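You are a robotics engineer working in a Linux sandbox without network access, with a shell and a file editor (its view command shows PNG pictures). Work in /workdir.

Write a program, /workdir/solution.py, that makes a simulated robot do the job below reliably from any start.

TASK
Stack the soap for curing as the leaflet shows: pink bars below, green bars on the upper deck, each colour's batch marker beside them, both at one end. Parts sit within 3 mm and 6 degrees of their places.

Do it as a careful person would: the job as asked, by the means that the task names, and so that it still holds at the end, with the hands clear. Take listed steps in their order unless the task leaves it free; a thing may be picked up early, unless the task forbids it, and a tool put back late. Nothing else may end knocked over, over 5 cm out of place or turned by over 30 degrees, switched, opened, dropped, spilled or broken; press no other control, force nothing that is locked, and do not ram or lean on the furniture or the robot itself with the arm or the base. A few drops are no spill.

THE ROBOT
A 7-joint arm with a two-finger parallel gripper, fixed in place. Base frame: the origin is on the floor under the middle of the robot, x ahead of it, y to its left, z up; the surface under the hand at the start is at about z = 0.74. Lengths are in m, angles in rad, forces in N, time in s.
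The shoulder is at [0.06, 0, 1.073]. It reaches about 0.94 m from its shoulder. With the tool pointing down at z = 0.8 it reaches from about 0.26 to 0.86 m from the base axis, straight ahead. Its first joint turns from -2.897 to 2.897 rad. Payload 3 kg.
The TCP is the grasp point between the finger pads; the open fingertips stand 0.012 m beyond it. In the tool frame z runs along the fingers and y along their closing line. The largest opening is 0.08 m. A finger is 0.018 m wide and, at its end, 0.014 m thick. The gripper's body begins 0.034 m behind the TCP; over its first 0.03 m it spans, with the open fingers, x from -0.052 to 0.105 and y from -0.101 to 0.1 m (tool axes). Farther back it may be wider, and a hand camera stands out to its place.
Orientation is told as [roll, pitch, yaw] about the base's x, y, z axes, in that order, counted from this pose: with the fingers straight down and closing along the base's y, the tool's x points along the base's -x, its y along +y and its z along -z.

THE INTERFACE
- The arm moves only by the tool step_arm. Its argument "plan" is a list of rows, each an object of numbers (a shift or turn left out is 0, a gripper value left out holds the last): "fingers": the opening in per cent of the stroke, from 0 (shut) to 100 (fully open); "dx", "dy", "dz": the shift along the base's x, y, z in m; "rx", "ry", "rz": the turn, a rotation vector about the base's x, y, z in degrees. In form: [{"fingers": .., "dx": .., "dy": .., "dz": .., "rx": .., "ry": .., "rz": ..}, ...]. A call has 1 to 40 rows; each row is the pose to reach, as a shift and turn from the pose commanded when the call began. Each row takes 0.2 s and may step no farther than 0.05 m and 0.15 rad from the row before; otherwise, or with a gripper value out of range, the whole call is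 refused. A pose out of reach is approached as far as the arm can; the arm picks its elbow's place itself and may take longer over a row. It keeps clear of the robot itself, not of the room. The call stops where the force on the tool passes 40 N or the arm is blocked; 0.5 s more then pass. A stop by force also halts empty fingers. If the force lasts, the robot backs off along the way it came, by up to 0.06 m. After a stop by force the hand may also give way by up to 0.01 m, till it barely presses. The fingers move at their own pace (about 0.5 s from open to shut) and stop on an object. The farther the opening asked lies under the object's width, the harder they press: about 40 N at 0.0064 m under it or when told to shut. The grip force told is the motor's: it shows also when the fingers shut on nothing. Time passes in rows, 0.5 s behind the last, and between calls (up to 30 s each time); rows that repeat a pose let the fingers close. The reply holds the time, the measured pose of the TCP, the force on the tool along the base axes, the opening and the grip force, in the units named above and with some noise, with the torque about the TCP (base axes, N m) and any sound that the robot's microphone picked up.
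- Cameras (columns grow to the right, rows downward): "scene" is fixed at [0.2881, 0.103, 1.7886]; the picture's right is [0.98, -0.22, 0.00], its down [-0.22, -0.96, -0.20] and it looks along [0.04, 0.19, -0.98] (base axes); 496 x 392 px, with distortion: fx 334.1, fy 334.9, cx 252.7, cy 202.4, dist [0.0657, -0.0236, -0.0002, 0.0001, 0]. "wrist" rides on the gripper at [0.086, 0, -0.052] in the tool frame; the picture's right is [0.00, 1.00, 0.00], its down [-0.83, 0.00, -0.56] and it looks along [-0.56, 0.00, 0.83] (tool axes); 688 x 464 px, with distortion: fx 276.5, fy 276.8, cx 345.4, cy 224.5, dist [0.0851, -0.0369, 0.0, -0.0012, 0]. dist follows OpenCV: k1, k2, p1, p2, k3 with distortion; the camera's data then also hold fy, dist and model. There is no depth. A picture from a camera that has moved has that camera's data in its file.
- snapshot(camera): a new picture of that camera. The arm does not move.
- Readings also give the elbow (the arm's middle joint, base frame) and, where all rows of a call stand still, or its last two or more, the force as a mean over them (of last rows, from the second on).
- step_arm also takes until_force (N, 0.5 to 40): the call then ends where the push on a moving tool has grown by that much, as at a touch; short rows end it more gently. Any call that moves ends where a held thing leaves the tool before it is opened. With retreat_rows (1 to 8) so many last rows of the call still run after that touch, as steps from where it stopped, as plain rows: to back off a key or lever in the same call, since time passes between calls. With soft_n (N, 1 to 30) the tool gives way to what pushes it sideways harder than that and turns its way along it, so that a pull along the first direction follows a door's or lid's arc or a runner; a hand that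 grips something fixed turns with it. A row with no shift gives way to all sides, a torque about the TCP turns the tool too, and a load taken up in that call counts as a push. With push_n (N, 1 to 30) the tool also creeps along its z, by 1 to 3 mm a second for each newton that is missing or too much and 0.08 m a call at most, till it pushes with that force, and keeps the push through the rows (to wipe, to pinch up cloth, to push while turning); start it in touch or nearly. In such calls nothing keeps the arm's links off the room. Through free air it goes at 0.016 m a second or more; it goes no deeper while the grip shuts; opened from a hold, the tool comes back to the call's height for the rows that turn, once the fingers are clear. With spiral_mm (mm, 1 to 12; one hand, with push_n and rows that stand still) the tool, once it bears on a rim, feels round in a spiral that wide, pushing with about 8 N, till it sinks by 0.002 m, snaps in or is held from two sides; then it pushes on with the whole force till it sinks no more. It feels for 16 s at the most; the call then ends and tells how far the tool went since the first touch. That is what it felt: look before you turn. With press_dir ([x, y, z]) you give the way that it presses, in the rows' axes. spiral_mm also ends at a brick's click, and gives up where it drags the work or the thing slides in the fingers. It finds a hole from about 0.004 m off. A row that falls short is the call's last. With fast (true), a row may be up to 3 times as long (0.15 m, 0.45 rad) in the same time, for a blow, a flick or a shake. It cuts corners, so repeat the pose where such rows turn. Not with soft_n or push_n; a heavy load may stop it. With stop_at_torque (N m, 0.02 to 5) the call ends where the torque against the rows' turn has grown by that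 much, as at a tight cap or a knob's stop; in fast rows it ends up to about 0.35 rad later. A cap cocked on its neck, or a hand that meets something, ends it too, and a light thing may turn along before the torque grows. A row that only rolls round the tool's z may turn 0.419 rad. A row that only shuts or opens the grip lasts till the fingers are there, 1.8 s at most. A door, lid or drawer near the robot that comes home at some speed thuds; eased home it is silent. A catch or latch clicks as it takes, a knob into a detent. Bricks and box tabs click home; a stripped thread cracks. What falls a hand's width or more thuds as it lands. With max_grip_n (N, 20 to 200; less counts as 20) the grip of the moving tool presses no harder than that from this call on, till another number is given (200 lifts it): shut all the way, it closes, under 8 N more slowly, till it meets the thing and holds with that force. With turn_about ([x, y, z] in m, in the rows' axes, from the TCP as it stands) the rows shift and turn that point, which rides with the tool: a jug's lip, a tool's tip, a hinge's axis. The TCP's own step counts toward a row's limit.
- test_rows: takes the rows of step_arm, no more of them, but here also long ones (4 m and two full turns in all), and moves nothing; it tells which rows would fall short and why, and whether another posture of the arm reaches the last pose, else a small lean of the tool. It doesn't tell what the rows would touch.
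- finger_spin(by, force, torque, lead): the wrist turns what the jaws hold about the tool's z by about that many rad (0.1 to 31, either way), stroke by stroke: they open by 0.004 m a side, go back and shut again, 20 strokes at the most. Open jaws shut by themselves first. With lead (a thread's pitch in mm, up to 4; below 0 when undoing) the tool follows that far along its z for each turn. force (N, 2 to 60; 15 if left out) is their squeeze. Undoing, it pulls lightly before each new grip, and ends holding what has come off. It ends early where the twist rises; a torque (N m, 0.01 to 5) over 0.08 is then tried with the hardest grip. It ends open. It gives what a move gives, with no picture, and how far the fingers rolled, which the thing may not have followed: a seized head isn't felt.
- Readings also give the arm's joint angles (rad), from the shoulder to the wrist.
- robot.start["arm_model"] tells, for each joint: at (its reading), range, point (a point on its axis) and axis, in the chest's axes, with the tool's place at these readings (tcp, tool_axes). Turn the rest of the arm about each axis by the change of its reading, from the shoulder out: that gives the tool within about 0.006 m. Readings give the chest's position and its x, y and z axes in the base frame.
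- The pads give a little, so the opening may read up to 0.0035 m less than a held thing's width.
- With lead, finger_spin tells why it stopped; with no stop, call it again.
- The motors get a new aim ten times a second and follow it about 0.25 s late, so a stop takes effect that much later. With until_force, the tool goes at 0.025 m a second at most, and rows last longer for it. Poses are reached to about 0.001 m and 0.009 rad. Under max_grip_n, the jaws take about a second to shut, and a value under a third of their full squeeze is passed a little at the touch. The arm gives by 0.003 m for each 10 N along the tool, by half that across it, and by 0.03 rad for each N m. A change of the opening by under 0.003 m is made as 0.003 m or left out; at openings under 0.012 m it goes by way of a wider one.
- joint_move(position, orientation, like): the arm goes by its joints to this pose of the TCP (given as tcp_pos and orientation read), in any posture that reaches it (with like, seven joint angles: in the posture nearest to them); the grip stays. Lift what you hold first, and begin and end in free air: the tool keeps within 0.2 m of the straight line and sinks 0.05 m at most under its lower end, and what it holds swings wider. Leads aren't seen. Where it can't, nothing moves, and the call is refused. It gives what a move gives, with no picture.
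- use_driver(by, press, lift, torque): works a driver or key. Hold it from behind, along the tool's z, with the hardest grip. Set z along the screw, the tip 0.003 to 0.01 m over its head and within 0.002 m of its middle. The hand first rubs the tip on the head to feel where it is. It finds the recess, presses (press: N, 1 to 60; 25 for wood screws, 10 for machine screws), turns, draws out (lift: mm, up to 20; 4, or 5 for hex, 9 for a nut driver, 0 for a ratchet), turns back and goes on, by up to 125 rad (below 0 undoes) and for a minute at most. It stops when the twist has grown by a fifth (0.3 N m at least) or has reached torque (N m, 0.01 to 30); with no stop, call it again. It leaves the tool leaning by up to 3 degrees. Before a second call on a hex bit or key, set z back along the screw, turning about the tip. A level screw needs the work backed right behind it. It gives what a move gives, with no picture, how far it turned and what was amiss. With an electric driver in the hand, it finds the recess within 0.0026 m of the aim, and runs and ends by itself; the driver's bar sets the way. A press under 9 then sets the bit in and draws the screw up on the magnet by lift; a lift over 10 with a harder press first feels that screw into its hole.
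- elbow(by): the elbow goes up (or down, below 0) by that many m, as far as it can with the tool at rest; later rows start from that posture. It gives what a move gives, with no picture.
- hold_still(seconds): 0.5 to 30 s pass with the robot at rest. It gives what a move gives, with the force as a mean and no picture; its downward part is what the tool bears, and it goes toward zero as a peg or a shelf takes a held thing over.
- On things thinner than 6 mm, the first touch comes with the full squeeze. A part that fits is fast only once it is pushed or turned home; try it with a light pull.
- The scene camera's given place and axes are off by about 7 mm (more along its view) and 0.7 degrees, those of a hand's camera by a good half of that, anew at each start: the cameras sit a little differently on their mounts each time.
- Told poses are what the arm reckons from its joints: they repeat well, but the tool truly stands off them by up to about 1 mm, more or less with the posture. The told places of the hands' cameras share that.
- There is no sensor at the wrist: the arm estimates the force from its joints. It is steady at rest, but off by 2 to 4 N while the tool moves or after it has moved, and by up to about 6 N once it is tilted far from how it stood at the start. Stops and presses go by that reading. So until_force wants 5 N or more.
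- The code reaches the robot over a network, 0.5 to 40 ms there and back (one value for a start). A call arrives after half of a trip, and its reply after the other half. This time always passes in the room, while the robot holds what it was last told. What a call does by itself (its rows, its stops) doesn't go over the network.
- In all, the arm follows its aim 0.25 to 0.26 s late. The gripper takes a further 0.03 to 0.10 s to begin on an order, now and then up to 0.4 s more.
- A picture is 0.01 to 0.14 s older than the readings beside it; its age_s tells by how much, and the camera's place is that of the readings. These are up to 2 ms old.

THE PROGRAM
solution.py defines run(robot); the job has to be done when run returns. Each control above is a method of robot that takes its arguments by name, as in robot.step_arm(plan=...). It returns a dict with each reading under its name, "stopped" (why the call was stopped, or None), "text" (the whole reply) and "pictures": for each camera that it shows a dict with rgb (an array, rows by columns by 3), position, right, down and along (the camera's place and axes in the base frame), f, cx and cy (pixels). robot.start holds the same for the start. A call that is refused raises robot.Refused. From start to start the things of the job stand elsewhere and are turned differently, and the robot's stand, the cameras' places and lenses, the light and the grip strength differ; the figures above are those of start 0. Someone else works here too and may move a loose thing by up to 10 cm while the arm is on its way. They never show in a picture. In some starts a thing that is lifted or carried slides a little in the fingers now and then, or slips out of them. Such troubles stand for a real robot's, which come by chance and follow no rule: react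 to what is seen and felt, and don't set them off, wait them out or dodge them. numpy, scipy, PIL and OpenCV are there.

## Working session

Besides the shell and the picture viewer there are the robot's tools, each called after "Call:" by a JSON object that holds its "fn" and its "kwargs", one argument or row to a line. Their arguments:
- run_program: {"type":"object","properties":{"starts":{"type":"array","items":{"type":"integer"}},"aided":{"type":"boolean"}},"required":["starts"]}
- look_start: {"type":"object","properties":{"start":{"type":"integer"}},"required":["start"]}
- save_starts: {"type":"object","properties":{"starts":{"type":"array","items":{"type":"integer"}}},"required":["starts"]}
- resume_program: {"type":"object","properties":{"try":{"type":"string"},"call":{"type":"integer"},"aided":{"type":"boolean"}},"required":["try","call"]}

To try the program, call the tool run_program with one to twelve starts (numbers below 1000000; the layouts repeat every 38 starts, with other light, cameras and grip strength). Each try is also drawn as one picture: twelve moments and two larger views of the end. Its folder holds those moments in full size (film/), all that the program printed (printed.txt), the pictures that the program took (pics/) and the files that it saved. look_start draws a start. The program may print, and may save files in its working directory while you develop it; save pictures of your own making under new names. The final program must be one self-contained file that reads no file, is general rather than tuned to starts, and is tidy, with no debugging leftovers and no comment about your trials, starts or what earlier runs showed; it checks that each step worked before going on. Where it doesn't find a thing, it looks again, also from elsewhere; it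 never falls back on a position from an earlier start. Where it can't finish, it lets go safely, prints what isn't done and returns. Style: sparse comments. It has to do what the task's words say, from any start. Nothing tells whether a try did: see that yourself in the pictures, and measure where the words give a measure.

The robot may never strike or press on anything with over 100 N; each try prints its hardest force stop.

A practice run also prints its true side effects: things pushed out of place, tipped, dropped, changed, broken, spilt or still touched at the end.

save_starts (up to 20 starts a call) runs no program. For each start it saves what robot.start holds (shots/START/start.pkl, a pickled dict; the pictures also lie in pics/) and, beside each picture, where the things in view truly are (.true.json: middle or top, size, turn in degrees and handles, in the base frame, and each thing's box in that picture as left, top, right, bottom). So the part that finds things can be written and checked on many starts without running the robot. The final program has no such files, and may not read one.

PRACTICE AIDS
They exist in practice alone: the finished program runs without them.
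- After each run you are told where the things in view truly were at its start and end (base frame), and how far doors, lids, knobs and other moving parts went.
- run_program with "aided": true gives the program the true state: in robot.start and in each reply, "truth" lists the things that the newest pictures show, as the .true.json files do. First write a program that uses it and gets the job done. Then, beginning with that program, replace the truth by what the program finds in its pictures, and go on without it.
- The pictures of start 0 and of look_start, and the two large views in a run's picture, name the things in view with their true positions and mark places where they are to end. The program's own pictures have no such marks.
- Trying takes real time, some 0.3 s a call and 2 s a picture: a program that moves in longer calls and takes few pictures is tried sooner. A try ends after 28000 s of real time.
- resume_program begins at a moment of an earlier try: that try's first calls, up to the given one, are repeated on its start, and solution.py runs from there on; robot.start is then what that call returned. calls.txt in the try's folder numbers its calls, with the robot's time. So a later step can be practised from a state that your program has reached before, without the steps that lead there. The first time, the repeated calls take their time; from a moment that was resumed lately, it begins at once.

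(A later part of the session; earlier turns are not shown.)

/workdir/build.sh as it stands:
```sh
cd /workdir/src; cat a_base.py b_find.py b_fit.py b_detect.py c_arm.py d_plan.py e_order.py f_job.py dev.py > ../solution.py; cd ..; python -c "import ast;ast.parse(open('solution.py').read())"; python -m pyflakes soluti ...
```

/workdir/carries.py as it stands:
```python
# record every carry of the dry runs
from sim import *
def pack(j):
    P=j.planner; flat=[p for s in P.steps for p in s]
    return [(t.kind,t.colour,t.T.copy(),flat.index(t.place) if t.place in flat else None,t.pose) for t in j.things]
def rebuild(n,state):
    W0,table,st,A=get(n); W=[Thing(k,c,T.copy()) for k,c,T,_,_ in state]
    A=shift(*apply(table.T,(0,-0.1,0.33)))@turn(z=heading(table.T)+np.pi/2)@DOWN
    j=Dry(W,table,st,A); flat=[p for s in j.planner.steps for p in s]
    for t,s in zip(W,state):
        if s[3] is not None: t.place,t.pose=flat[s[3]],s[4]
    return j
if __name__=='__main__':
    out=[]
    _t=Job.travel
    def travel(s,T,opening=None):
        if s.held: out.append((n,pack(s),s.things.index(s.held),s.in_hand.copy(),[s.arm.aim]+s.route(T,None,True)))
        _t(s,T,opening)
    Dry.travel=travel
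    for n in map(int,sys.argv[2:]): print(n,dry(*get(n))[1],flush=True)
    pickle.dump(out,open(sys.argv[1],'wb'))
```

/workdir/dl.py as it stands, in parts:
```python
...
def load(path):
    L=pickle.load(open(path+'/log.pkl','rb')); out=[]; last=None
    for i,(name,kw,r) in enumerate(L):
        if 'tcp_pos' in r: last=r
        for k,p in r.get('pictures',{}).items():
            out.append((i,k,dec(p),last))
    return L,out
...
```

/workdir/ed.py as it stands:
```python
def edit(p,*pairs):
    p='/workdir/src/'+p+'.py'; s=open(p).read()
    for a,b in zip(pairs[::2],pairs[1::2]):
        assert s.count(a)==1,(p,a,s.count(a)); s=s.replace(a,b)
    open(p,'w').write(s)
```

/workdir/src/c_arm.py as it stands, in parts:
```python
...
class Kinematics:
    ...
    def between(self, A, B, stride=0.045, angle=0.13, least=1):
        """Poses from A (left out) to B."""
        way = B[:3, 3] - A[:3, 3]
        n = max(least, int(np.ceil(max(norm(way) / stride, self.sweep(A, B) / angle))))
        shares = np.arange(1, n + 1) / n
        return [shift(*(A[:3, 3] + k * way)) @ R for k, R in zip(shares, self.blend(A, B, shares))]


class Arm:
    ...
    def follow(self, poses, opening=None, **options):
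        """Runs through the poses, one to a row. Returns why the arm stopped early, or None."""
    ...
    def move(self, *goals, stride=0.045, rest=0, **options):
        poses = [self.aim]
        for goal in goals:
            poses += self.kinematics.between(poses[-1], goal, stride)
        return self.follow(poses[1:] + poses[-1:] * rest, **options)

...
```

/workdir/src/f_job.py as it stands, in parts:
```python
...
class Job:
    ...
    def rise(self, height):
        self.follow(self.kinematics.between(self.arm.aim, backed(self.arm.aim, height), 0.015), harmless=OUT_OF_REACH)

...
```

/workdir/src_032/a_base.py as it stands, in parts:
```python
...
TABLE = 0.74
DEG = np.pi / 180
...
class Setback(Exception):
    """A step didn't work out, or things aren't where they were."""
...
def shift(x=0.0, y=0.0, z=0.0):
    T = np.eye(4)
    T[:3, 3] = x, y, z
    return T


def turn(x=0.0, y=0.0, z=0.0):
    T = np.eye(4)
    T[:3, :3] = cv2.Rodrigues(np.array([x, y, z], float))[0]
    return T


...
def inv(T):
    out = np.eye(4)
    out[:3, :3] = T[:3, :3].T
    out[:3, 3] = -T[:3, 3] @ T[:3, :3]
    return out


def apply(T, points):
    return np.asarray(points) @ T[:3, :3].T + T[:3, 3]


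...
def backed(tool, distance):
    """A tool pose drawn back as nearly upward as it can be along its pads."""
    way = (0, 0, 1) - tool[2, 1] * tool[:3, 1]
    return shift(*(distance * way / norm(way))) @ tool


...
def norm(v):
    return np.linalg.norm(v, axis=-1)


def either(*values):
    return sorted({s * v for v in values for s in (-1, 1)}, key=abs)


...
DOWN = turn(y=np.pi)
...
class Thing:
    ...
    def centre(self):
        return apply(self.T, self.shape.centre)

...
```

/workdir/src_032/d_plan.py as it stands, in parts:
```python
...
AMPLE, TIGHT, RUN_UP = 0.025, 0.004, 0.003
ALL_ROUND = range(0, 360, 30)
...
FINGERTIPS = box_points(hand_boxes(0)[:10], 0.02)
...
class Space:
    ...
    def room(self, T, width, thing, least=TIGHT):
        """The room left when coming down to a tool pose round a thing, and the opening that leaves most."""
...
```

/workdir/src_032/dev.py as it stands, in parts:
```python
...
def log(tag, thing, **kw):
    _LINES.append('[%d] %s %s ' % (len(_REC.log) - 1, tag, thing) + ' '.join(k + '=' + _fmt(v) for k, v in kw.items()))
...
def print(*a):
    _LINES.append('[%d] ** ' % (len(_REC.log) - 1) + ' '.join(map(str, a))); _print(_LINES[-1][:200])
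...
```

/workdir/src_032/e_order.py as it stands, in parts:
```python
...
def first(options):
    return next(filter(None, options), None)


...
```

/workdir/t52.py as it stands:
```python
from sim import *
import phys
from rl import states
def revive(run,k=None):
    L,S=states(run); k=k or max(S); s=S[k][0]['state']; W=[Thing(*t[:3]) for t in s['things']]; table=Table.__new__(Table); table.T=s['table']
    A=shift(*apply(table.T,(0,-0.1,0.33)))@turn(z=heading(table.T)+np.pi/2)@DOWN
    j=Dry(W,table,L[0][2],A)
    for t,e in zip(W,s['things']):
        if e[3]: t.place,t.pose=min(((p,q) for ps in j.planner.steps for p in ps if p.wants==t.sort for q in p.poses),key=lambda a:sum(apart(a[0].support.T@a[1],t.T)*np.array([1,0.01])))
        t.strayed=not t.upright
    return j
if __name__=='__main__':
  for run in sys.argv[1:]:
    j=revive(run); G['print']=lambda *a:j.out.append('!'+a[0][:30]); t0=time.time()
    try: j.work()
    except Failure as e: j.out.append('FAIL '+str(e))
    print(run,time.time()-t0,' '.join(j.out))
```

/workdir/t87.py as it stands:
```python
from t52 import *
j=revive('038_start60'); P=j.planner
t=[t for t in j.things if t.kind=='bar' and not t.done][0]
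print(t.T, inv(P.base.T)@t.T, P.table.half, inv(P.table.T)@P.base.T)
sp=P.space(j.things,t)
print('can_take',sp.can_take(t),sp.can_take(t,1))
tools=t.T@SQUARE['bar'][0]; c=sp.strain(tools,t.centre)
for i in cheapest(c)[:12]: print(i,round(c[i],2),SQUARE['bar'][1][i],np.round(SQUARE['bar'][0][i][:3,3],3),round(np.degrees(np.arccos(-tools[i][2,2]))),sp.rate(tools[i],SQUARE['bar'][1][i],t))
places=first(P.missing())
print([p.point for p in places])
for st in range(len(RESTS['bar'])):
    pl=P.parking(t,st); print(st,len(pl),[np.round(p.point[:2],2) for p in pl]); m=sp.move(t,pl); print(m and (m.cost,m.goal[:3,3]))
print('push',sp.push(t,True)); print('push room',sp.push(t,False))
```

```bash
cd /workdir; cat rec.py; cat phys.py | head -60; grep -c . rec.txt; grep -c FAIL rec.txt; grep FAIL rec.txt | cut -c1-220 | head -30; cat mkres.py
```

```text
# can the planner recover from the sampled drops?
from carries import *
import phys
import multiprocessing as mp
D=pickle.load(open('drops.pkl','rb'))
import signal
class Enough(Exception): pass
def boom(*a): raise Failure('TIME')
def trial(key,full=False):
    n,state,h=D[key]
    if min(s[2][2,3] for s in state)<0.5: return key,None,'floor'
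    j=rebuild(n,state); th=j.things[h]; th.strayed=True; j.planner.claim(th); signal.signal(signal.SIGALRM,boom); signal.alarm(240); t0=time.time(); G['print']=lambda *a:j.out.append('!'+a[0][:30]); nm=j.next_move
    def nxt():
        if j.moves>30: raise Failure("LOOP")
        if not full and not j.held and all(t.T[2,2]>0.99 for t in j.things) and (th.done or j.moves>11): raise Enough
        return nm()
    j.next_move=nxt; T=th.T; tb=inv(j.planner.table.T)
    desc=f'L{n} {th.colour[0]} at {np.round(1000*apply(tb,th.centre)).astype(int)} z={np.round(T[2,:3],1)}'
    try: j.work(); ok=True
    except Enough: ok=True
    except (Failure,Setback) as e: j.out.append('FAIL '+str(e)[:60].replace('there is no room or reach for moving the ','')); ok=False
    signal.alarm(0)
    return key,ok,f'{desc} {j.moves}mv {time.time()-t0:.0f}s '+' '.join(j.out[-9:])
if __name__=='__main__':
    keys=[]
    for a in sys.argv[1:]:
        k,r=a.split(':'); keys+=[(k,i) for p in r.split(',') for i in (range(*map(int,p.split('-'))) if '-' in p else [int(p)])]
    res=[]
    with mp.Pool(2) as P, open('rec.txt','w') as f:
        for key,ok,txt in P.imap_unordered(trial,keys):
            res.append((key,ok)); f.write(f'{key[0]} {key[1]} {ok} {txt}\n'); f.flush()
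    print({k:Counter(ok for key,ok in res if key[0]==k) for k in dict(keys)})
# settle a dry world, optionally with a pushing hand
import mujoco, numpy as np
from sim import *
def quat(T): x,y,z,w=Rotation.from_matrix(T[:3,:3]).as_quat(); return f'{w} {x} {y} {z}'
def vec(v): return ' '.join(map(str,v))
B=lambda b:f'<geom type="box" pos="{vec(b.mean(1))}" size="{vec((b[:,1]-b[:,0])/2)}"/>'
def geoms(kind):
    Cy=lambda r,a,b:f'<geom type="cylinder" pos="0 0 {(a+b)/2}" size="{r} {(b-a)/2}" condim="6"/>'
    if kind=='bar': return B(np.array([both(.013),both(.044),(0,.066)]))
    if kind=='post': return Cy(.009,.013,.108)+Cy(.0045,0,.121)
    if kind=='marker': return B(SHAPES[kind].boxes[0])+Cy(.009,.013,.021)+Cy(.0045,0,.013)
    if kind=='leaflet': return '<geom type="mesh" mesh="leaf"/>'
    return ''.join(B(b) for b in SHAPES[kind].boxes)
def settle(j,tool=None,way=None):
    W=[t for t in j.things if t is not j.held]; table=j.planner.table
    free=[t for t in W if not t.done and (t.kind=='bar' and (tool is not None or any(not o.upright and norm(o.centre-t.centre)<.1 for o in W)) or t.kind in('post','marker') and not t.upright or t.kind=='deck' and t.T[2,2]<.999)]
    if not free: return []
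    xml=f'<mujoco><option timestep="0.002" cone="elliptic" impratio="3"/><default><geom friction="0.6 0.005 0.0003" solref="0.006 1" density="900"/></default><asset><mesh name="leaf" vertex="{vec(SHAPES["leaflet"].solids[0].corners.ravel())}"/></asset><worldbody><geom type="plane" size="3 3 1"/>'
    xml+=f'<body pos="{vec(table.T[:3,3])}" quat="{quat(table.T)}"><geom type="box" pos="0 0 -0.02" size="{vec(table.half)} 0.02"/></body>'
    for t in free+[t for t in W if t not in free]: xml+=f'<body pos="{vec(t.T[:3,3])}" quat="{quat(t.T)}">'+'<freejoint/>'*(t in free)+geoms(t.kind)+'</body>'
    if tool is not None: xml+=f'<body mocap="true" pos="{vec(tool[:3,3])}" quat="{quat(tool)}">'+''.join(B(b) for b in hand_boxes(0)[:11])+'</body>'
    m=mujoco.MjModel.from_xml_string(xml+'</worldbody></mujoco>'); d=mujoco.MjData(m)
    if tool is not None:
        n=int(norm(way)/0.04/0.002)
        for k in range(n):
            d.mocap_pos[0]=tool[:3,3]+way*k/n; mujoco.mj_step(m,d)
            if k>50 and abs(d.qfrc_constraint).max()>10: break
        d.mocap_pos[0]=(0,0,3)
    mujoco.mj_step(m,d,500); moved=[]
    for q,t in zip(d.qpos.reshape(-1,7),free):
        P=shift(*q[:3]); P[:3,:3]=Rotation.from_quat(q[[4,5,6,3]]).as_matrix(); dd,aa=apart(P,t.T)
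        if dd>0.003 or aa>0.06 and t.kind!='post':
            if t.kind=='post': P=P@turn(z=np.arctan2(P[2,1],P[2,0])+np.pi)
            t.T,t.place,t.strayed=P,None,True; moved.append(t)
    if any(t.T[2,3]<0.5 for t in W): raise Failure('FELL')
    return moved
def push(s,m):
    s.expect=0; dt=time.time()-s.t; s.t=time.time(); t=m.thing; T=t.T@m.tool; goal=m.goal; s.travel(backed(T,0.06),0); s.arm.move(goal@m.tool); s.moves+=1
    settle(s,T,m.way); e=apart(t.T,goal); s.out.append(f'{"PUSH" if m.freeing else "STIR"}{t.colour[0]}{t.kind[0].upper()}{1000*norm(m.way):.0f}'+(f'~{1000*e[0]:.0f}/{e[1]/DEG:.0f}' if e[0]>.015 or e[1]>.3 else '')+(f'({dt:.0f}s)' if dt>8 else '')); s.rise(0.06)
Dry.push=push
_put=Dry.put
def put(s,m):
    _put(s,m); s.out+=['~']*len(settle(s))
Dry.put=put
267
50
bar 82 False L19 g at [-199  -16   45] z=[ 0.2 -0.2  0.9] 0mv 9s FAIL green bar
marker 2 False L3 g at [323 142   9] z=[-1.  -0.  -0.1] 6mv 37s gB gB gB gB gB gB4 FAIL green marker
marker 4 False L18 g at [188 -11  25] z=[0. 0. 1.] 0mv 3s gM10/60,60 !Setback: the arm doesn't get t gM10/60,60 !Setback: the arm doesn't get t gM10/60,60 !Setback: the arm doesn't get t gM10/60,60 !Setback: the arm does
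marker 7 False L11 g at [208   1  22] z=[ 0.9  0.2 -0.5] 6mv 28s gB gB gB gB gB gB FAIL green marker
bar 108 False L17 p at [ 94 -31  56] z=[0.4 0.  0.9] 1mv 240s STIRpB42(148s) FAIL TIME
marker 9 False L17 p at [190 -55  36] z=[ 0.9 -0.3 -0.2] 1mv 240s pB>table(230s) FAIL TIME
marker 14 False L16 p at [ 127 -169   21] z=[ 0.8 -0.5  0.3] 1mv 240s P>deck(221s) FAIL TIME
marker 19 False L7 p at [-215   66   22] z=[ 0. -1.  0.] 7mv 240s P>deck(46s) P>deck(42s) pB(75s) gB>table(43s) pM10/25,65>holder pB(9s) pB FAIL TIME
marker 21 False L15 p at [-115   34    9] z=[ 1.  -0.  -0.1] 2mv 240s pB(95s) pB(78s) FAIL TIME
marker 23 False L13 p at [-193  -36   22] z=[ 0. -1.  0.] 1mv 240s pB4>table(148s) FAIL TIME
marker 26 False L8 g at [219 -22   9] z=[-1.  -0.  -0.1] 6mv 125s gB(12s) gB(14s) gB(19s) gB(29s) gB(15s) gB5/15,15(13s) FAIL green marker
marker 25 False L1 g at [184 -30  17] z=[ 0.7 -0.5  0.5] 5mv 240s gB(51s) gB(33s) gB(35s) gB(64s) gB(38s) FAIL TIME
marker 27 False L13 p at [-309  -48    9] z=[ 1.  -0.  -0.1] 3mv 240s gB4>table(94s) P>deck(19s) gB9/30,30>table(26s) FAIL TIME
marker 29 False L0 p at [-191 -112    9] z=[ 1.   0.  -0.1] 11mv 240s PUSHpM21~21/0 PUSHpM21~21/0 PUSHpM21~21/0(8s) PUSHpM21~21/0(16s) PUSHpM21~21/0 PUSHpM21~21/0(21s) PUSHpM21~21/0(34s) PUSHpM21~21/0(26s) FAIL TIME
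marker 30 False L3 p at [132  80  19] z=[ 0.8  0.  -0.6] 1mv 240s pB4>table(196s) FAIL TIME
marker 32 False L1 g at [181 -35  20] z=[0.8 0.  0.6] 13mv 240s PUSHgM56~56/0(11s) PUSHgM56~56/0(10s) PUSHgM56~56/0(11s) PUSHgM56~56/0(11s) PUSHgM56~56/0(12s) PUSHgM56~56/0 PUSHgM56~56/0 PUSHgM56~56/0(13s) FAIL TIME
marker 33 False L7 p at [-204   -6   19] z=[-0.8 -0.  -0.6] 2mv 240s P>deck(102s) P>deck(99s) FAIL TIME
marker 37 False L13 g at [234  79  24] z=[-0.6  0.  -0.8] 7mv 240s gB(34s) gB(26s) gB(25s) gB(42s) gB4(39s) gB5/15,15(15s) STIRgM126~126/0(28s) FAIL TIME
marker 39 False L9 p at [-332   79    9] z=[ 1.  -0.  -0.1] 25mv 240s PUSHpM35~35/0(10s) PUSHpM35~35/0(9s) PUSHpM35~35/0(11s) PUSHpM35~35/0(12s) PUSHpM35~35/0(11s) PUSHpM35~35/0(11s) PUSHpM35~35/0(10s) PUSHpM35~35/0 FAIL
marker 43 False L12 p at [-174   49    9] z=[ 1.  -0.  -0.1] 6mv 141s pB pB(13s) pB(17s) pB(30s) pB4(20s) pB5(25s) FAIL pink marker
marker 45 False L10 g at [188 -33   9] z=[-1.  -0.  -0.1] 6mv 180s gB(9s) gB(16s) gB(19s) gB(19s) gB(37s) gB5(26s) FAIL green marker
marker 44 False L1 p at [ 5 25 37] z=[ 1.   0.  -0.1] 3mv 240s pB(16s) PUSHpM21(22s) P>deck(160s) FAIL TIME
marker 47 False L14 g at [219 -22   9] z=[-1.  -0.  -0.1] 7mv 166s gB(8s) gB(11s) gB gB(14s) gB gB5/15,15 STIRgM21~17/16(18s) FAIL green marker
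marker 49 False L6 p at [-172 -129   25] z=[-0.7  0.6 -0.3] 6mv 240s pB5>table(50s) PUSHpM126~126/16 pB4(41s) STIRgB133~121/90(104s) gB10/15,75>table gB11/45,45>table FAIL TIME
marker 50 False L15 p at [-55 -22  53] z=[ 0.  0. -1.] 3mv 240s pB(26s) pB(55s) gB4>table(94s) FAIL TIME
marker 51 False L18 g at [220 -11  15] z=[ 0.9 -0.4  0. ] 7mv 240s PUSHgM77~73/26(15s) gB(20s) gB(18s) gB(32s) gB(67s) gB(43s) gB4(32s) FAIL TIME
marker 52 False L11 g at [284  89   9] z=[ 1.  -0.  -0.1] 3mv 240s gB(85s) gB(59s) gB(80s) FAIL TIME
marker 56 False L14 p at [-175   76    9] z=[ 1.   0.  -0.1] 6mv 93s pB(11s) pB(12s) pB(10s) pB(14s) pB4(14s) pB5 FAIL pink marker
marker 59 False L11 p at [171 -64  25] z=[ 0. -0. -1.] 4mv 240s PUSHpM105(14s) pB(88s) pB(62s) pB(62s) FAIL TIME
deck 1 False L10 w at [ -10 -147    9] z=[-0. -0. -1.] 1mv 240s STIRgB56~24/5(142s) FAIL TIME
# solution.py that goes on from the state at a snapshot of an earlier try: python mkres.py RUN CALL [survey]
import sys,pickle,base64,zlib,subprocess,numpy as np
run,call=sys.argv[1],int(sys.argv[2]); L=pickle.load(open(f'runs/{run}/log.pkl','rb'))
k=max(i for i,e in enumerate(L[:call+1]) if 'state' in e[2]); s=L[k][2]['state']
st={a:b for a,b in L[0][2].items() if a!='text'}; st['pictures']={'wrist':dict(st['pictures']['wrist'])}; st['pictures']['wrist']['rgb']=None
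def plain(o):
    if isinstance(o,np.ndarray): return o.tolist()
    if isinstance(o,np.generic): return o.item()
    if isinstance(o,dict): return {a:plain(b) for a,b in o.items()}
    if isinstance(o,(list,tuple)): return [plain(b) for b in o]
    return o
subprocess.run(['sh','build.sh'])
open('solution.py','a').write(f'''
_S,_ST={plain(s)!r},{plain(st)!r}
_run2=run
def run(robot):
    class P:
        Refused=robot.Refused; start=_ST
        def __getattr__(s,n): return getattr(robot,n)
    _ST['pictures']['wrist']['rgb']=np.zeros((464,688,3),np.uint8)
    _run2(P())
def _first(self):
    self.arm.reply=self.robot.hold_still(seconds=0.5); self.arm.aim=self.arm.T
    self.cast,self.fix=np.float32(_S['cast']),np.array(_S['fix']); self.things+=[Thing(k,c,np.array(T)) for k,c,T,_ in _S['things']]
    table=Table.__new__(Table); table.T=np.array(_S['table']); self.planner=Planner(self.things,table,self.kinematics)
    for t,e in zip(self.things,_S['things']):
        if e[3]: t.place,t.pose=min(((p,q) for ps in self.planner.steps for p in ps if p.wants==t.sort for q in p.poses),key=lambda a:sum(apart(a[0].support.T@a[1],t.T)*np.array([1,0.01])))
    self.begun=True
    if _S['held'] is not None: del self.things[_S['held']]
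    {'self.recover()' if len(sys.argv)>3 else 'pass'}
    for t in self.things: t.strayed=not t.upright
Job.first_survey=_first
''')
print('state from call',k)
```

```bash
cd /workdir; sed -n 1,260p src/a_base.py
```

```text
"""Builds the soap curing stack in the leaflet's order: pink bars and marker, posts, deck, green bars and marker.

Poses are 4x4 matrices in the base frame, lengths in m, angles in rad.
"""
import itertools
from collections import Counter, namedtuple
from contextlib import suppress

import cv2
import numpy as np
from scipy import ndimage, sparse
from scipy.optimize import least_squares
from scipy.spatial import cKDTree
from scipy.spatial.transform import Rotation

TABLE = 0.74
DEG = np.pi / 180


class Failure(Exception):
    """The job can't go on."""


class Setback(Exception):
    """A step didn't work out, or things aren't where they were."""


class Misfit(Setback):
    """The held thing sits in the hand otherwise than its move allows."""


# ---------------------------------------------------------------- poses

def shift(x=0.0, y=0.0, z=0.0):
    T = np.eye(4)
    T[:3, 3] = x, y, z
    return T


def turn(x=0.0, y=0.0, z=0.0):
    T = np.eye(4)
    T[:3, :3] = cv2.Rodrigues(np.array([x, y, z], float))[0]
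    return T


def step(d):
    return shift(*d[:3]) @ turn(*d[3:])


def inv(T):
    out = np.eye(4)
    out[:3, :3] = T[:3, :3].T
    out[:3, 3] = -T[:3, 3] @ T[:3, :3]
    return out


def apply(T, points):
    return np.asarray(points) @ T[:3, :3].T + T[:3, 3]


def rotvec(T):
    return Rotation.from_matrix(T[:3, :3]).as_rotvec()


def heading(T):
    return np.arctan2(T[1, 0], T[0, 0])


def wrap(angle):
    return (angle + np.pi) % (2 * np.pi) - np.pi


def at_height(T, z):
    return shift(z=z - T[2, 3]) @ T


def backed(tool, distance):
    """A tool pose drawn back as nearly upward as it can be along its pads."""
    way = (0, 0, 1) - tool[2, 1] * tool[:3, 1]
    return shift(*(distance * way / norm(way))) @ tool


def apart(A, B):
    """Distance and angle between two poses."""
    return norm(A[:3, 3] - B[:3, 3]), np.arccos(np.clip(((A[:3, :3] * B[:3, :3]).sum() - 1) / 2, -1, 1))


def norm(v):
    return np.linalg.norm(v, axis=-1)


def either(*values):
    return sorted({s * v for v in values for s in (-1, 1)}, key=abs)


def ramp(x, low, high):
    return np.clip((x - low) / (high - low), 0, 1)


DOWN = turn(y=np.pi)


# ---------------------------------------------------------------- shapes

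class Solid:
    """A convex solid through rings of vertices (counter-clockwise, from the bottom up)."""

    def __init__(self, rings, sharp=True):
        rings = np.array(rings, float)
        levels, n = rings.shape[:2]
        self.corners = rings.reshape(-1, 3)
        self.centre = self.corners.mean(0)
        self.swollen = self.corners + 0.004 * np.sign(np.round(self.corners - self.centre, 6))
        after = np.roll(rings, -1, 1)
        normals = np.cross(after[:-1] - rings[:-1], rings[1:] - rings[:-1]).reshape(-1, 3)
        normals = np.vstack([normals / norm(normals)[:, None], [[0, 0, -1], [0, 0, 1]]])
        self.planes = np.c_[normals, -(normals @ self.corners.T).max(1)]
        self.edges = []
        for k, i in itertools.product(range(levels), range(n)):
            below = (k - 1) * n + i if k else -2
            above = k * n + i if k < levels - 1 else -1
            self.edges.append((rings[k, i], after[k, i], below, above, sharp or k in (0, levels - 1)))
            if k < levels - 1:
                self.edges.append((rings[k, i], rings[k + 1, i], above, k * n + (i - 1) % n, sharp))

    def entry(self, eye, rays):
        """Where each ray from the eye enters the solid, in ray lengths; inf where it misses."""
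        gap = self.planes[:, :3] @ eye + self.planes[:, 3]
        rate = rays @ self.planes[:, :3].T + 1e-12
        t = -gap / rate
        first = np.where(rate < 0, t, 0).max(1)
        last = np.where(rate > 0, t, np.inf).min(1)
        return np.where(first < last, first, np.inf)


def rectangle(xs, ys, z):
    x0, x1 = sorted(xs)
    y0, y1 = sorted(ys)
    return [(x0, y0, z), (x1, y0, z), (x1, y1, z), (x0, y1, z)]


def both(half, middle=0.0):
    return middle - half, middle + half


def box(xs, ys, zs):
    return Solid([rectangle(xs, ys, z) for z in sorted(zs)])


def lathe(*profile):
    a = np.arange(20) * np.pi / 10
    return Solid([np.c_[1.006 * r * np.cos(a), 1.006 * r * np.sin(a), np.full(20, z)] for r, z in profile], False)


def spread(a, b, spacing):
    n = max(1, round(norm(np.subtract(b, a)) / spacing))
    return a + np.outer((np.arange(n) + 0.5) / n, np.subtract(b, a))


def box_points(boxes, spacing):
    return np.array([p for spans in boxes for p in itertools.product(*(np.linspace(a, b, 2 + int((b - a) / spacing)) for a, b in spans))])


class Shape:
    """Convex solids, with sample points on their edges (for pictures) and faces (for clearance)."""

    def __init__(self, solids, spacing=0.0025, holes=()):
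        self.solids, self.spacing, self.holes = solids, spacing, holes
        corners = np.vstack([s.corners for s in solids])
        self.low, self.high = corners.min(0), corners.max(0)
        self.boxes = np.array([np.c_[s.corners.min(0), s.corners.max(0)] for s in solids])
        self.centre, self.half = (self.low + self.high) / 2, (self.high - self.low) / 2
        self.radius = norm(corners - self.centre).max()
        rows = [(p, (b - a) / norm(b - a), s.centre - p, s.planes[f], s.planes[g], sharp)
                for s in solids for a, b, f, g, sharp in s.edges for p in spread(a, b, spacing)]
        # Where solids adjoin there is no edge.
        rows = [row for row, gap in zip(rows, self.distance(np.array([r[0] + 3e-4 * np.array([r[3][:3] - r[4][:3], r[4][:3] - r[3][:3]]) for r in rows]).reshape(-1, 3)).reshape(-1, 2).min(1)) if gap > 0]
        for hole, a in itertools.product(holes, np.arange(16) * np.pi / 8):
            out = np.array([np.cos(a), np.sin(a), 0])
            rows.append((hole + 0.0055 * out, (-out[1], out[0], 0), out, (0, 0, 1, 0), (0, 0, -1, 0), True))
        self.points, self.along, self.inward, self.face_a, self.face_b, self.sharp = map(np.array, zip(*rows))
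        cells = np.random.default_rng(0).uniform(self.low, self.high, (4000, 3))
        self.body = cells[self.distance(cells, None if len(holes) else 1) < -0.0015][:150]
        cell = max(0.005, 1.5 * spacing)
        cells = box_points([zip(self.low, self.high)], cell)
        cloud = np.vstack([corners, self.points, cells[abs(self.distance(cells) + 0.4 * cell) < 0.5 * cell]])
        self.cloud = cloud[np.unique(np.round(cloud / 0.002), axis=0, return_index=True)[1]]

    def distance(self, points, count=None):
        """Signed distance of points from the shape or its first solids, a little low off the corners."""
        return np.min([(points @ s.planes[:, :3].T + s.planes[:, 3]).max(1) for s in self.solids[:count]], 0)

    def outline(self, eye):
        """Edge points that face the eye: places, directions, inward directions, and which lie on the silhouette."""
        eye = np.append(eye, 1)
        a, b = self.face_a @ eye > 0, self.face_b @ eye > 0
        use = (a != b) | (a & b & self.sharp)
        return self.points[use], self.along[use], self.inward[use], (a != b)[use]


SLOTS = 0.046 * (np.arange(6) - 2.5)
RIDGES = 0.020 * (np.arange(4) - 1.5)
SLOT_DEPTH = 0.008
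HOLE_X, HOLE_Y = 0.157, 0.040
HOLES = np.array([(x * HOLE_X, y * HOLE_Y, 0) for x in (-1, 1) for y in (-1, 0, 1)])
PEG, POST_BODY = 0.013, 0.095
DECK_HEIGHT, BASE_HEIGHT, HOLDER_HEIGHT = 0.018, 0.028, 0.016


def rack():
    solids = [Solid([rectangle(both(half, x), both(0.047), z)
                     for half, z in ((0.0085, -SLOT_DEPTH), (0.0085, -0.002), (0.0065, 0))])
              for x in 0.046 * np.arange(-3, 4)]
    for s in (-1, 1):
        solids += [box((s * 0.142, s * 0.172), both(0.055), (-DECK_HEIGHT, 0)),
                   box(both(0.142), (s * 0.047, s * 0.055), (-DECK_HEIGHT, 0)),
                   box(both(0.142), (s * 0.018, s * 0.032), (-0.014, -SLOT_DEPTH))]
    return Shape(solids, 0.005, HOLES)


# A rack's origin is the middle of its top; every other origin is the middle of the foot, with x across the thickness.
LOW_PEG = lathe((0.003, 0), (0.005, 0.003), (0.005, PEG))
SHAPES = {
    "bar": Shape([box(both(0.013), both(0.044), (0, 0.0655))]
                 + [Solid([rectangle(both(0.012), both(0.004, y), 0.0655), rectangle(both(0.0118), both(0.0015, y), 0.0675)])
                    for y in RIDGES]),
    "marker": Shape([box(both(0.006), both(0.022), (0.021, 0.051)), lathe((0.009, PEG), (0.009, 0.021)), LOW_PEG], 0.0015),
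    "post": Shape([lathe((0.009, PEG), (0.009, PEG + POST_BODY)), LOW_PEG,
                   lathe((0.005, PEG + POST_BODY), (0.005, 0.118), (0.003, 0.121))]),
    "base": rack(),
    "deck": rack(),
    "holder": Shape([box(both(0.0675), both(0.020), (0, HOLDER_HEIGHT))], 0.004),
    "leaflet": Shape([Solid([rectangle(both(0.212), (0, 0.195), 0), rectangle(both(0.212), (0.140, 0.144), 0.266)])], 0.008),
}
SHAPES["leaflet"].cloud = SHAPES["leaflet"].cloud * (1.03, 1.03, 1.06) - (0, 0.006, 0)


class Thing:
    def __init__(self, kind, colour, T):
        self.kind, self.colour, self.T = kind, colour, T
        self.shape = SHAPES[kind]
        self.place = self.pose = None
        self.strayed = self.awry = False

    def __str__(self):
        return f"{self.colour} {self.kind}" if self.kind in ("bar", "marker") else self.kind

    @property
    def centre(self):
        return apply(self.T, self.shape.centre)

    @property
    def upright(self):
        return self.T[2, 2] > 0.97

    @property
    def cloud(self):
        return apply(self.T, self.shape.cloud)

    @property
```

```bash
cd /workdir; cp -r src src_038; sed -n 260,300p src/a_base.py; grep -n "def hand_boxes" -A14 src/a_base.py; cat src/dev.py; grep -n "RESTS" src/*.py
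```

```text
    @property
    def sort(self):
        return self.kind, self.colour

    @property
    def done(self):
        return self.place is not None and self.place.wants == self.sort

    def at(self, T):
        return Thing(self.kind, self.colour, T)

    def entry(self, eye, rays):
        out = np.full(len(rays), np.inf)
        to = self.centre - eye
        near = to @ to - (rays @ to) ** 2 / (rays ** 2).sum(1) < self.shape.radius ** 2
        if near.any():
            eye, rays = apply(inv(self.T), eye), rays[near] @ self.T[:3, :3]
            out[near] = np.min([s.entry(eye, rays) for s in self.shape.solids], 0)
        return out

    def distance(self, points):
        return self.shape.distance(apply(inv(self.T), points))

    def overlaps(self, other):
        if norm(self.centre - other.centre) > self.shape.radius + other.shape.radius:
            return False
        return any((a.distance(apply(b.T, b.shape.body)) < -0.001).mean() > 0.04 for a, b in ((self, other), (other, self)))


def finger_solids(opening):
    """Both fingers as the hand camera sees them, slightly enlarged, in the tool frame."""
    levels = ((-0.045, 0.008, 0.027), (-0.022, 0.008, 0.027), (-0.007, 0, 0.0155), (0.0105, 0, 0.0155))
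    solids = []
    for s in (-1, 1):
        rings = [rectangle(both(0.0105), (s * (opening / 2 + a - 0.0012), s * (opening / 2 + b)), z) for z, a, b in levels]
        solids += [Solid(rings[k:k + 2]) for k in range(3)]
    return solids


def hand_boxes(opening):
    """The gripper as boxes in the tool frame (rows of x, y and z spans); the first ten are the fingers."""
299:def hand_boxes(opening):
300-    """The gripper as boxes in the tool frame (rows of x, y and z spans); the first ten are the fingers."""
301-    w = opening / 2
302-    steps = ((0, 0.0145, -0.007, 0.012), (0, 0.0163, -0.0105, -0.007), (0, 0.0182, -0.013, -0.0105),
303-             (0.003, 0.021, -0.018, -0.013), (0.005, 0.026, -0.036, -0.018))
304-    fingers = [(both(0.009), sorted((s * (w + a), s * (w + b))), (z0, z1)) for s in (-1, 1) for a, b, z0, z1 in steps]
305-    return np.array(fingers + [
306-        (both(0.021), both(0.102), (-0.065, -0.034)), (both(0.032), both(0.104), (-0.130, -0.065)),
307-        ((-0.053, -0.02), both(0.020), (-0.088, -0.038)), ((0.068, 0.108), both(0.018), (-0.082, -0.038)),
308-        ((0.02, 0.08), both(0.008), (-0.120, -0.060)), (both(0.05), both(0.05), (-0.300, -0.105)),
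309-        (both(0.045), both(0.095), (-0.165, -0.130))])
310-
311-
312-# ---------------------------------------------------------------- pictures
313-


# ---- development wrapper
import pickle as _pk, time as _tm
_LINES = []
DROP = {}
def _fmt(v):
    if isinstance(v, (float, np.floating)): return '%.2f' % v
    if isinstance(v, tuple) and len(v) == 2 and isinstance(v[0], float): return '%.1fmm/%.1f°' % (1000 * v[0], v[1] / DEG)
    if isinstance(v, (list, np.ndarray)): return '(' + ' '.join('%.1f' % x for x in v) + ')'
    return str(v)
def log(tag, thing, **kw):
    _LINES.append('[%d] %s %s ' % (len(_REC.log) - 1, tag, thing) + ' '.join(k + '=' + _fmt(v) for k, v in kw.items()))
_print = print
def print(*a):
    _LINES.append('[%d] ** ' % (len(_REC.log) - 1) + ' '.join(map(str, a))); _print(_LINES[-1][:200])
class _Rec:
    def __init__(s, robot):
        s._r = robot; s.start = robot.start; s.Refused = robot.Refused; s.log = [('start', {}, s._slim(robot.start))]; s.job = None
    def _slim(s, r):
        r = dict(r); r['pictures'] = {k: {a: (cv2.imencode('.png', b)[1] if a == 'rgb' else b) for a, b in p.items()} for k, p in r.get('pictures', {}).items()}
        return r
    def _drop(s, kw):
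        j, plan = s.job, kw['plan']
        if 'rng' not in s.__dict__: s.rng = np.random.default_rng(int(1e4 * abs(s.start['pictures']['wrist']['f'])))
        if not j.held or len(plan) < 6 or 'until_force' in kw or s.rng.random() > DROP.get(j.held.kind, 0): return None
        k = s.rng.integers(1, len(plan) - 1); rows = [dict(r) for r in plan[:k + 2]]
        for r in rows[k:]: r['fingers'] = min(100, (j.arm.width + 0.004) / 0.0008)
        r = s._r.step_arm(plan=rows); print('DROP', j.held, 'row', k, 'of', len(plan), np.round(r['tcp_pos'], 3))
        s._r.hold_still(seconds=0.5)
        r = s._r.step_arm(plan=[{'fingers': 0}]); r['stopped'] = 'the held thing left the tool' if r['width'] < 0.005 else 'dev'
        return r
    def __getattr__(s, name):
        def call(**kw):
            r = s._drop(kw) if name == 'step_arm' and DROP else None
            r = r or getattr(s._r, name)(**kw); s.log.append((name, kw, s._slim(r))); j = s.job
            if name == 'snapshot' and j:
                s.log[-1][2]['state'] = dict(things=[(t.kind, t.colour, t.T.copy(), t.done) for t in j.things], moves=j.moves, held=j.things.index(j.held) if j.held else None,
                                             fix=j.fix, cast=j.cast, table=j.planner.table.T if j.planner else None)
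            if r.get('stopped') and 'as much as was asked' not in r['stopped']: print('STOP', r['stopped'])
            for k in r:
                if 'sound' in k or 'hear' in k: _LINES.append('[%d] SOUND %s' % (len(s.log) - 1, r[k]))
            return r
        return call
_init = Job.__init__
def _new_init(self, robot):
    _init(self, robot); robot.job = self
Job.__init__ = _new_init
_run = run
def run(robot):
    global _REC
    _REC = rec = _Rec(robot); t0 = _tm.time()
    try: _run(rec)
    finally:
        _pk.dump(rec.log, open('log.pkl', 'wb')); open('log.txt', 'w').write('\n'.join(_LINES) + '\n')
        _print('%d calls, %d pictures, %.0f s, cpu %.0f s' % (len(rec.log), sum(e[0] == 'snapshot' for e in rec.log), _tm.time() - t0, _tm.process_time()))
src/b_detect.py:6:RESTS = {
src/b_detect.py:189:        offers = sorted((offer for kind, colour in set(wanted) for rest in RESTS[kind][:None if attempt else 1]
src/e_order.py:50:        return self.spots(thing, [RESTS[thing.kind][stance][0] @ turn(z=a) for a in (0, np.pi)[:1 + bool(stance)]])
src/e_order.py:71:        for stance in range(stances or (1 if thing.upright else len(RESTS[thing.kind]))):
src/e_order.py:160:        if move := self.park(self.things, held, lambda *_: True, len(RESTS[held.kind]), grasp):
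```

```bash
cd /workdir; cat > /tmp/e.py <<'E'
from ed import edit
edit('a_base','''    @property
    def cloud(self):''','''    @property
    def flat(self):
        return self.kind == "bar" and abs(self.T[2, 0]) > 0.99

    @property
    def cloud(self):''')
edit('d_plan','''        """Tool poses with the shut fingertips just behind a thing, the handiest first."""
        frame = shift(*thing.centre[:2]) @ turn(z=ahead)
        cloud, tools, costs = apply(inv(frame), thing.cloud), [], []
        for yaw, pitch in itertools.product(ALL_ROUND, either(0, 15, 30, 45)):
            R = turn(z=yaw * DEG) @ DOWN @ turn(y=pitch * DEG)
            tips = apply(R, FINGERTIPS)
            for aside, z in itertools.product(either(0, 0.006, 0.0115 * (yaw % 180 == 0)), TABLE + np.array([0.003, 0.009, 0.0155, 0.0205, 0.031, 0.042])):
                T = shift(0, aside - (R @ (0, 0, 0.012, 1))[1], z - tips[:, 2].min()) @ R
                points = apply(T, FINGERTIPS)
                met = cloud[(cloud[:, 2] > z - 0.001) & (abs(cloud[:, 1] - aside) < 0.017)]
                top = met[:, 2].max(initial=0)
                if top > z + (0.005 if thing.kind == "bar" else 0.008):
                    tools.append(frame @ shift(met[:, 0].min() - points[points[:, 2] < top + 0.002, 0].max() - RUN_UP) @ T)
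                    costs.append(0.006 / (top - z) + 50 * abs(aside) + 0.5 * (yaw % 90 > 0))
        tools = np.reshape(tools, (-1, 4, 4))
''','''        """Tool poses with the shut fingertips just behind a thing, or just over a bar that lies flat, the handiest first."""
        frame = shift(*thing.centre[:2]) @ turn(z=ahead)
        cloud, tools, costs = apply(inv(frame), thing.cloud), [], []
        for yaw, pitch in itertools.product(ALL_ROUND, either(0, 15, 30, 45)):
            R = turn(z=yaw * DEG) @ DOWN @ turn(y=pitch * DEG)
            for T, cost in tips_over(cloud, R) if thing.flat else tips_behind(cloud, R, yaw, 0.005 if thing.kind == "bar" else 0.008):
                tools.append(frame @ T)
                costs.append(cost)
        tools = np.reshape(tools, (-1, 4, 4))
''','''class Space:
''','''def tips_behind(cloud, R, yaw, overlap):
    """Poses of the turned tool for pushing a cloud along x, with their costs."""
    lowest, heights = apply(R, FINGERTIPS)[:, 2].min(), TABLE + np.array([0.003, 0.009, 0.0155, 0.0205, 0.031, 0.042])
    for aside, z in itertools.product(either(0, 0.006, 0.0115 * (yaw % 180 == 0)), heights):
        T = shift(0, aside - (R @ (0, 0, 0.012, 1))[1], z - lowest) @ R
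        tips = apply(T, FINGERTIPS)
        met = cloud[(cloud[:, 2] > z - 0.001) & (abs(cloud[:, 1] - aside) < 0.017)]
        top = met[:, 2].max(initial=0)
        if top > z + overlap:
            behind = met[:, 0].min() - tips[tips[:, 2] < top + 0.002, 0].max() - RUN_UP
            yield shift(behind) @ T, 0.006 / (top - z) + 50 * abs(aside) + 0.5 * (yaw % 90 > 0)


def tips_over(cloud, R):
    """Poses of the turned tool for drawing a flat-topped cloud along x, with their costs."""
    tips = apply(R, FINGERTIPS)
    lowest = tips[tips[:, 2] < tips[:, 2].min() + 0.001].mean(0)
    for x, y in itertools.product(either(0, 0.35, 0.7), either(0, 0.6)):
        yield shift(*(cloud.max(0) * (x, y, 1) + (0, 0, RUN_UP) - lowest)) @ R, abs(x - 0.35) + abs(y)


class Space:
''','''    """The shut fingers push a thing along a level way, from a tool pose given in its frame, to free it or only to gain room."""''',
'''    """The shut fingers slide a thing along a level way, from a tool pose given in its frame, to free it or only to gain room."""''')
edit('f_job','''        T = thing.T @ move.tool
        if self.arm.move(backed(T, 0.04), T, rest=1, until_force=7):
            self.planner.barred.append(T)
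            self.rise(0.06)
            raise Setback(f"the hand met something on its way down behind the {thing}")
        self.arm.move(shift(*move.way) @ T, until_force=10)
''','''        T = thing.T @ move.tool
        if self.arm.move(backed(T, 0.04), T, rest=1, until_force=7):
            self.planner.barred.append(T)
            self.rise(0.06)
            raise Setback(f"the hand met something on its way down to the {thing}")
        if thing.flat:
            self.arm.follow([T] * 6 + self.kinematics.between(T, shift(*move.way) @ T, 0.014), push_n=8, press_dir=[0, 0, -1])
            self.arm.aim = self.arm.T
        else:
            self.arm.move(shift(*move.way) @ T, until_force=10)
            self.arm.move(shift(*(-RUN_UP * move.way / norm(move.way))) @ self.arm.aim)
''','''        self.arm.move(shift(*(-RUN_UP * move.way / norm(move.way))) @ self.arm.aim)
        self.rise(0.06)
        self.find_anew''','''        self.rise(0.06)
        self.find_anew''')
E
python /tmp/e.py; sh build.sh; export OMP_NUM_THREADS=1 OPENBLAS_NUM_THREADS=1; python t87.py | tail -2; timeout 500 python t52.py 038_start60; python mkres.py 038_start60 574
```

```text
       [-0.48637503, -0.86594357,  0.11653783,  0.02507705],
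       [ 0.        ,  0.        ,  0.        ,  1.        ]]), way=array([-0.06984751,  0.00461788,  0.        ]), freeing=False)
038_start60 105.73186707496643 PUSHgB42~42/0 PUSHgB42~42/0 PUSHgB42~42/0 PUSHgB42~42/0 PUSHgB42~42/0 PUSHgB42~42/0 PUSHgB42~42/0 PUSHgB42~42/0 PUSHgB42~42/0 PUSHgB42~42/0 PUSHgB42~42/0 PUSHgB42~42/0 PUSHgB42~42/0 PUSHgB42~42/0 PUSHgB42~42/0 PUSHgB42~42/0 PUSHgB42~42/0 PUSHgB42~42/0 PUSHgB42~42/0 PUSHgB42~42/0 PUSHgB42~42/0 PUSHgB42~42/0 PUSHgB42~42/0 PUSHgB42~42/0 PUSHgB42~42/0 PUSHgB42~42/0 PUSHgB42~42/0 PUSHgB42~42/0 PUSHgB42~42/0 PUSHgB42~42/0 PUSHgB42~42/0 PUSHgB42~42/0 PUSHgB42~42/0 PUSHgB42~42/0 PUSHgB42~42/0 PUSHgB42~42/0 PUSHgB42~42/0 PUSHgB42~42/0 PUSHgB42~42/0 PUSHgB42~42/0 PUSHgB42~42/0 PUSHgB42~42/0 PUSHgB42~42/0 PUSHgB42~42/0 PUSHgB42~42/0 PUSHgB42~42/0 PUSHgB42~42/0 PUSHgB42~42/0 PUSHgB42~42/0 PUSHgB42~42/0 PUSHgB42~42/0 PUSHgB42~42/0 PUSHgB42~42/0 PUSHgB42~42/0 PUSHgB42~42/0 PUSHgB42~42/0 PUSHgB42~42/0 PUSHgB42~42/0 PUSHgB42~42/0 PUSHgB42~42/0 PUSHgB42~42/0 PUSHgB42~42/0 PUSHgB42~42/0 PUSHgB42~42/0 PUSHgB42~42/0 PUSHgB42~42/0 PUSHgB42~42/0 PUSHgB42~42/0 PUSHgB42~42/0 PUSHgB42~42/0 FAIL too many setbacks
state from call 574
```

Call:
{"fn": "resume_program", "kwargs": {
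  "try": "038_start60",
  "call": 574
}}

```text
start 60: the program ran to its end; ended at 1246 s after 70 calls; force stops 0; side effects: none; picture: runs/039_start60/film.png
truly, at the start (base frame, m): rack base middle [0.423, 0.422, 0.754], turned -45.0 degrees; upper deck middle [0.309, 0.317, 0.749], turned -47.0 degrees; rack post middle [0.295, 0.623, 0.804], turned 45.0 degrees; rack post middle [0.261, 0.657, 0.804], turned 45.0 degrees; rack post middle [0.616, 0.302, 0.804], turned 45.0 degrees; rack post middle [0.65, 0.268, 0.804], turned 45.0 degrees; pink soap bar middle [0.135, 0.451, 0.773], turned 49.0 degrees; pink soap bar middle [0.038, 0.534, 0.773], turned 52.0 degrees; pink soap bar middle [0.476, 0.099, 0.773], turned 46.0 degrees; pink soap bar middle [0.19, 0.581, 0.773], turned 30.0 degrees; pink soap bar middle [0.522, 0.213, 0.773], turned 37.0 degrees; pink soap bar middle [0.635, 0.169, 0.773], turned -138.0 degrees; pink batch marker middle [0.172, 0.675, 0.748], turned 154.0 degrees; green soap bar middle [0.067, 0.487, 0.773], turned 35.0 degrees; green soap bar middle [0.43, 0.138, 0.773], turned 45.0 degrees; green soap bar middle [0.546, 0.079, 0.773], turned 32.0 degrees
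truly, at the end (base frame, m): rack base middle [0.423, 0.422, 0.754], turned -45.0 degrees; upper deck middle [0.422, 0.423, 0.872], turned -45.0 degrees; rack post middle [0.34, 0.562, 0.815], turned 64.0 degrees; rack post middle [0.283, 0.505, 0.815], turned 42.0 degrees; rack post middle [0.504, 0.283, 0.815], turned 60.0 degrees; pink soap bar middle [0.504, 0.341, 0.793], turned 45.0 degrees; pink soap bar middle [0.341, 0.504, 0.793], turned 45.0 degrees; pink soap bar middle [0.406, 0.439, 0.793], turned 45.0 degrees; pink soap bar middle [0.439, 0.405, 0.793], turned 46.0 degrees; pink soap bar middle [0.374, 0.474, 0.793], turned 45.0 degrees; pink soap bar middle [0.47, 0.373, 0.793], turned -135.0 degrees; green soap bar middle [0.44, 0.405, 0.906], turned 45.0 degrees; green soap bar middle [0.504, 0.341, 0.906], turned 46.0 degrees; green soap bar middle [0.341, 0.505, 0.906], turned 45.0 degrees; green soap bar middle [0.406, 0.439, 0.906], turned 45.0 degrees; green soap bar middle [0.375, 0.47, 0.906], turned 45.0 degrees
[70] ** The stack is complete.
71 calls, 20 pictures, 200 s, cpu 22 s
```

```bash
cd /workdir; grep -v offer runs/039_start60/log.txt | cut -c1-200; python - <<'E'
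import pickle,numpy as np
L=pickle.load(open('/workdir/runs/039_start60/log.pkl','rb'))
for i,(n,k,r) in enumerate(L[:12]):
    print(i,n,{a:b for a,b in k.items() if a!='plan'},len(k.get('plan',[])),np.round(r.get('tcp_pos',[0]),4),r.get('force'),r.get('stopped'))
    if 'push_n' in k: print(r['text'])
E
```

```text
[1] travel None rows=10 top=981.30
[5] pushed green bar way=(-41.9 2.8 0.0) at=(200.5 453.8 752.0)
[16] ridges green bar a=0.85 b=-0.75
[16] examined green bar n=4 at=(199.4 453.6 752.2) z=(1.0 0.0 0.0)
[16] MOVE green bar cost=7.59 to=table
[16] travel None rows=16 top=873.01
[18] locate green bar kept=0.61 best=0.86 moved=1.2mm/0.0°
[20] grip green bar width=66.00 off=(-0.3 -0.1 0.1) r=(-0.1 -0.1 0.0) lean=14.79 at=(5.0 20.0 33.0)
[22] travel green bar rows=31 top=836.86
[26] load green bar first=0.94 sup=0.95 gain=7.95 d=(-0.0 0.0 0.0) r=(0.0 -0.0 0.0) n=128
[28] down green bar off=(4.8 -0.3 -1.4) r=(-0.1 0.0 0.0) touched=True short=-1.37 f=(1.8 -1.9 1.6)
[39] put green bar sup=0.67 d=(0.3 0.0 0.2) r=(0.0 0.1 0.0)
[39] MOVE green bar cost=8.18 to=table
[39] travel None rows=17 top=922.22
[41] locate green bar kept=0.58 best=0.77 moved=0.9mm/0.5°
[43] grip green bar width=25.90 off=(0.5 -0.1 0.1) r=(-0.1 0.0 -0.1) lean=30.00 at=(0.0 24.0 45.5)
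[45] travel green bar rows=32 top=851.93
[48] load green bar first=0.97 sup=1.11 gain=63.00 d=(-0.0 0.0 0.0) r=(0.0 -0.0 -0.0) n=128
[50] down green bar off=(4.0 0.0 -2.1) r=(0.1 -0.1 0.1) touched=True short=-0.00 f=(-0.1 0.9 2.7)
[53] put green bar sup=0.91 d=(-0.6 0.9 0.0) r=(0.0 0.0 0.1)
[53] MOVE green bar cost=3.14 to=('bar', 'green')
[53] travel None rows=12 top=852.50
[55] locate green bar kept=0.87 best=0.87 moved=0.3mm/0.0°
[57] grip green bar width=25.90 off=(-0.1 0.2 -0.0) r=(-0.1 -0.1 0.0) lean=0.00 at=(0.0 0.0 58.5)
[58] travel green bar rows=22 top=971.50
[61] load green bar first=1.03 sup=1.03 gain=0.00 d=(-0.0 0.0 0.0) r=(-0.0 0.0 0.0) n=128
[61] locate deck kept=0.69 best=0.75 moved=0.5mm/0.1°
[63] down green bar off=(-0.3 -0.1 -13.4) r=(-0.2 -0.1 -0.0) touched=True short=0.00 f=(1.6 -1.1 0.7)
[66] put green bar sup=0.80 d=(-1.4 0.5 0.0) r=(0.0 0.0 -0.3)
[70] ** The stack is complete.
0 start {} 0 [0.4692 0.1237 1.0274] [0.0, 0.0, 0.0] None
1 hold_still {'seconds': 0.5} 0 [0.4058 0.4388 0.9813] [-0.2, 0.2, -0.8] None
2 step_arm {} 10 [0.2323 0.4563 0.8423] [0.5, -0.6, 0.8] None
3 snapshot {'camera': 'wrist'} 0 [0] None None
4 step_arm {'until_force': 7} 3 [0.2328 0.4559 0.7826] [0.7, -0.2, 1.8] None
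5 step_arm {'push_n': 8, 'press_dir': [0, 0, -1]} 9 [0.1918 0.4592 0.7803] [3.3, -0.4, 7.8] None
clock: 1118.8
tcp_pos: [0.1918, 0.4592, 0.7803]
orientation: [0.004, -0.266, 0.977]
force: [3.3, -0.4, 7.8]
moment: [0.05, 0.11, -0.13]
width: 0.0
finger_force: 20.7
joint angles: [1.524, 0.438, -0.283, 2.555, -0.442, -0.101, 0.749]
elbow: [0.0929, 0.2041, 1.3261]
joints allow a turn about the tool's z of: [2.793, -5.061]
chest position: [-0.0001, -0.0001, 1.0731]
chest axes: [[1.0, 0.0, 0.0], [0.0, 1.0, 0.0001], [0.0, -0.0001, 1.0]]
6 step_arm {} 4 [0.1906 0.4583 0.838 ] [2.1, -0.9, -0.7] None
7 step_arm {} 20 [0.203  0.5141 0.9341] [0.5, -0.3, 0.9] None
8 step_arm {} 15 [0.2134 0.5555 0.909 ] [0.7, 0.8, 0.6] None
9 snapshot {'camera': 'wrist'} 0 [0] None None
10 step_arm {} 20 [0.1827 0.5034 0.9092] [1.6, 0.3, 0.4] None
11 step_arm {} 20 [0.1587 0.4589 0.8896] [0.4, 0.1, 0.8] None
```

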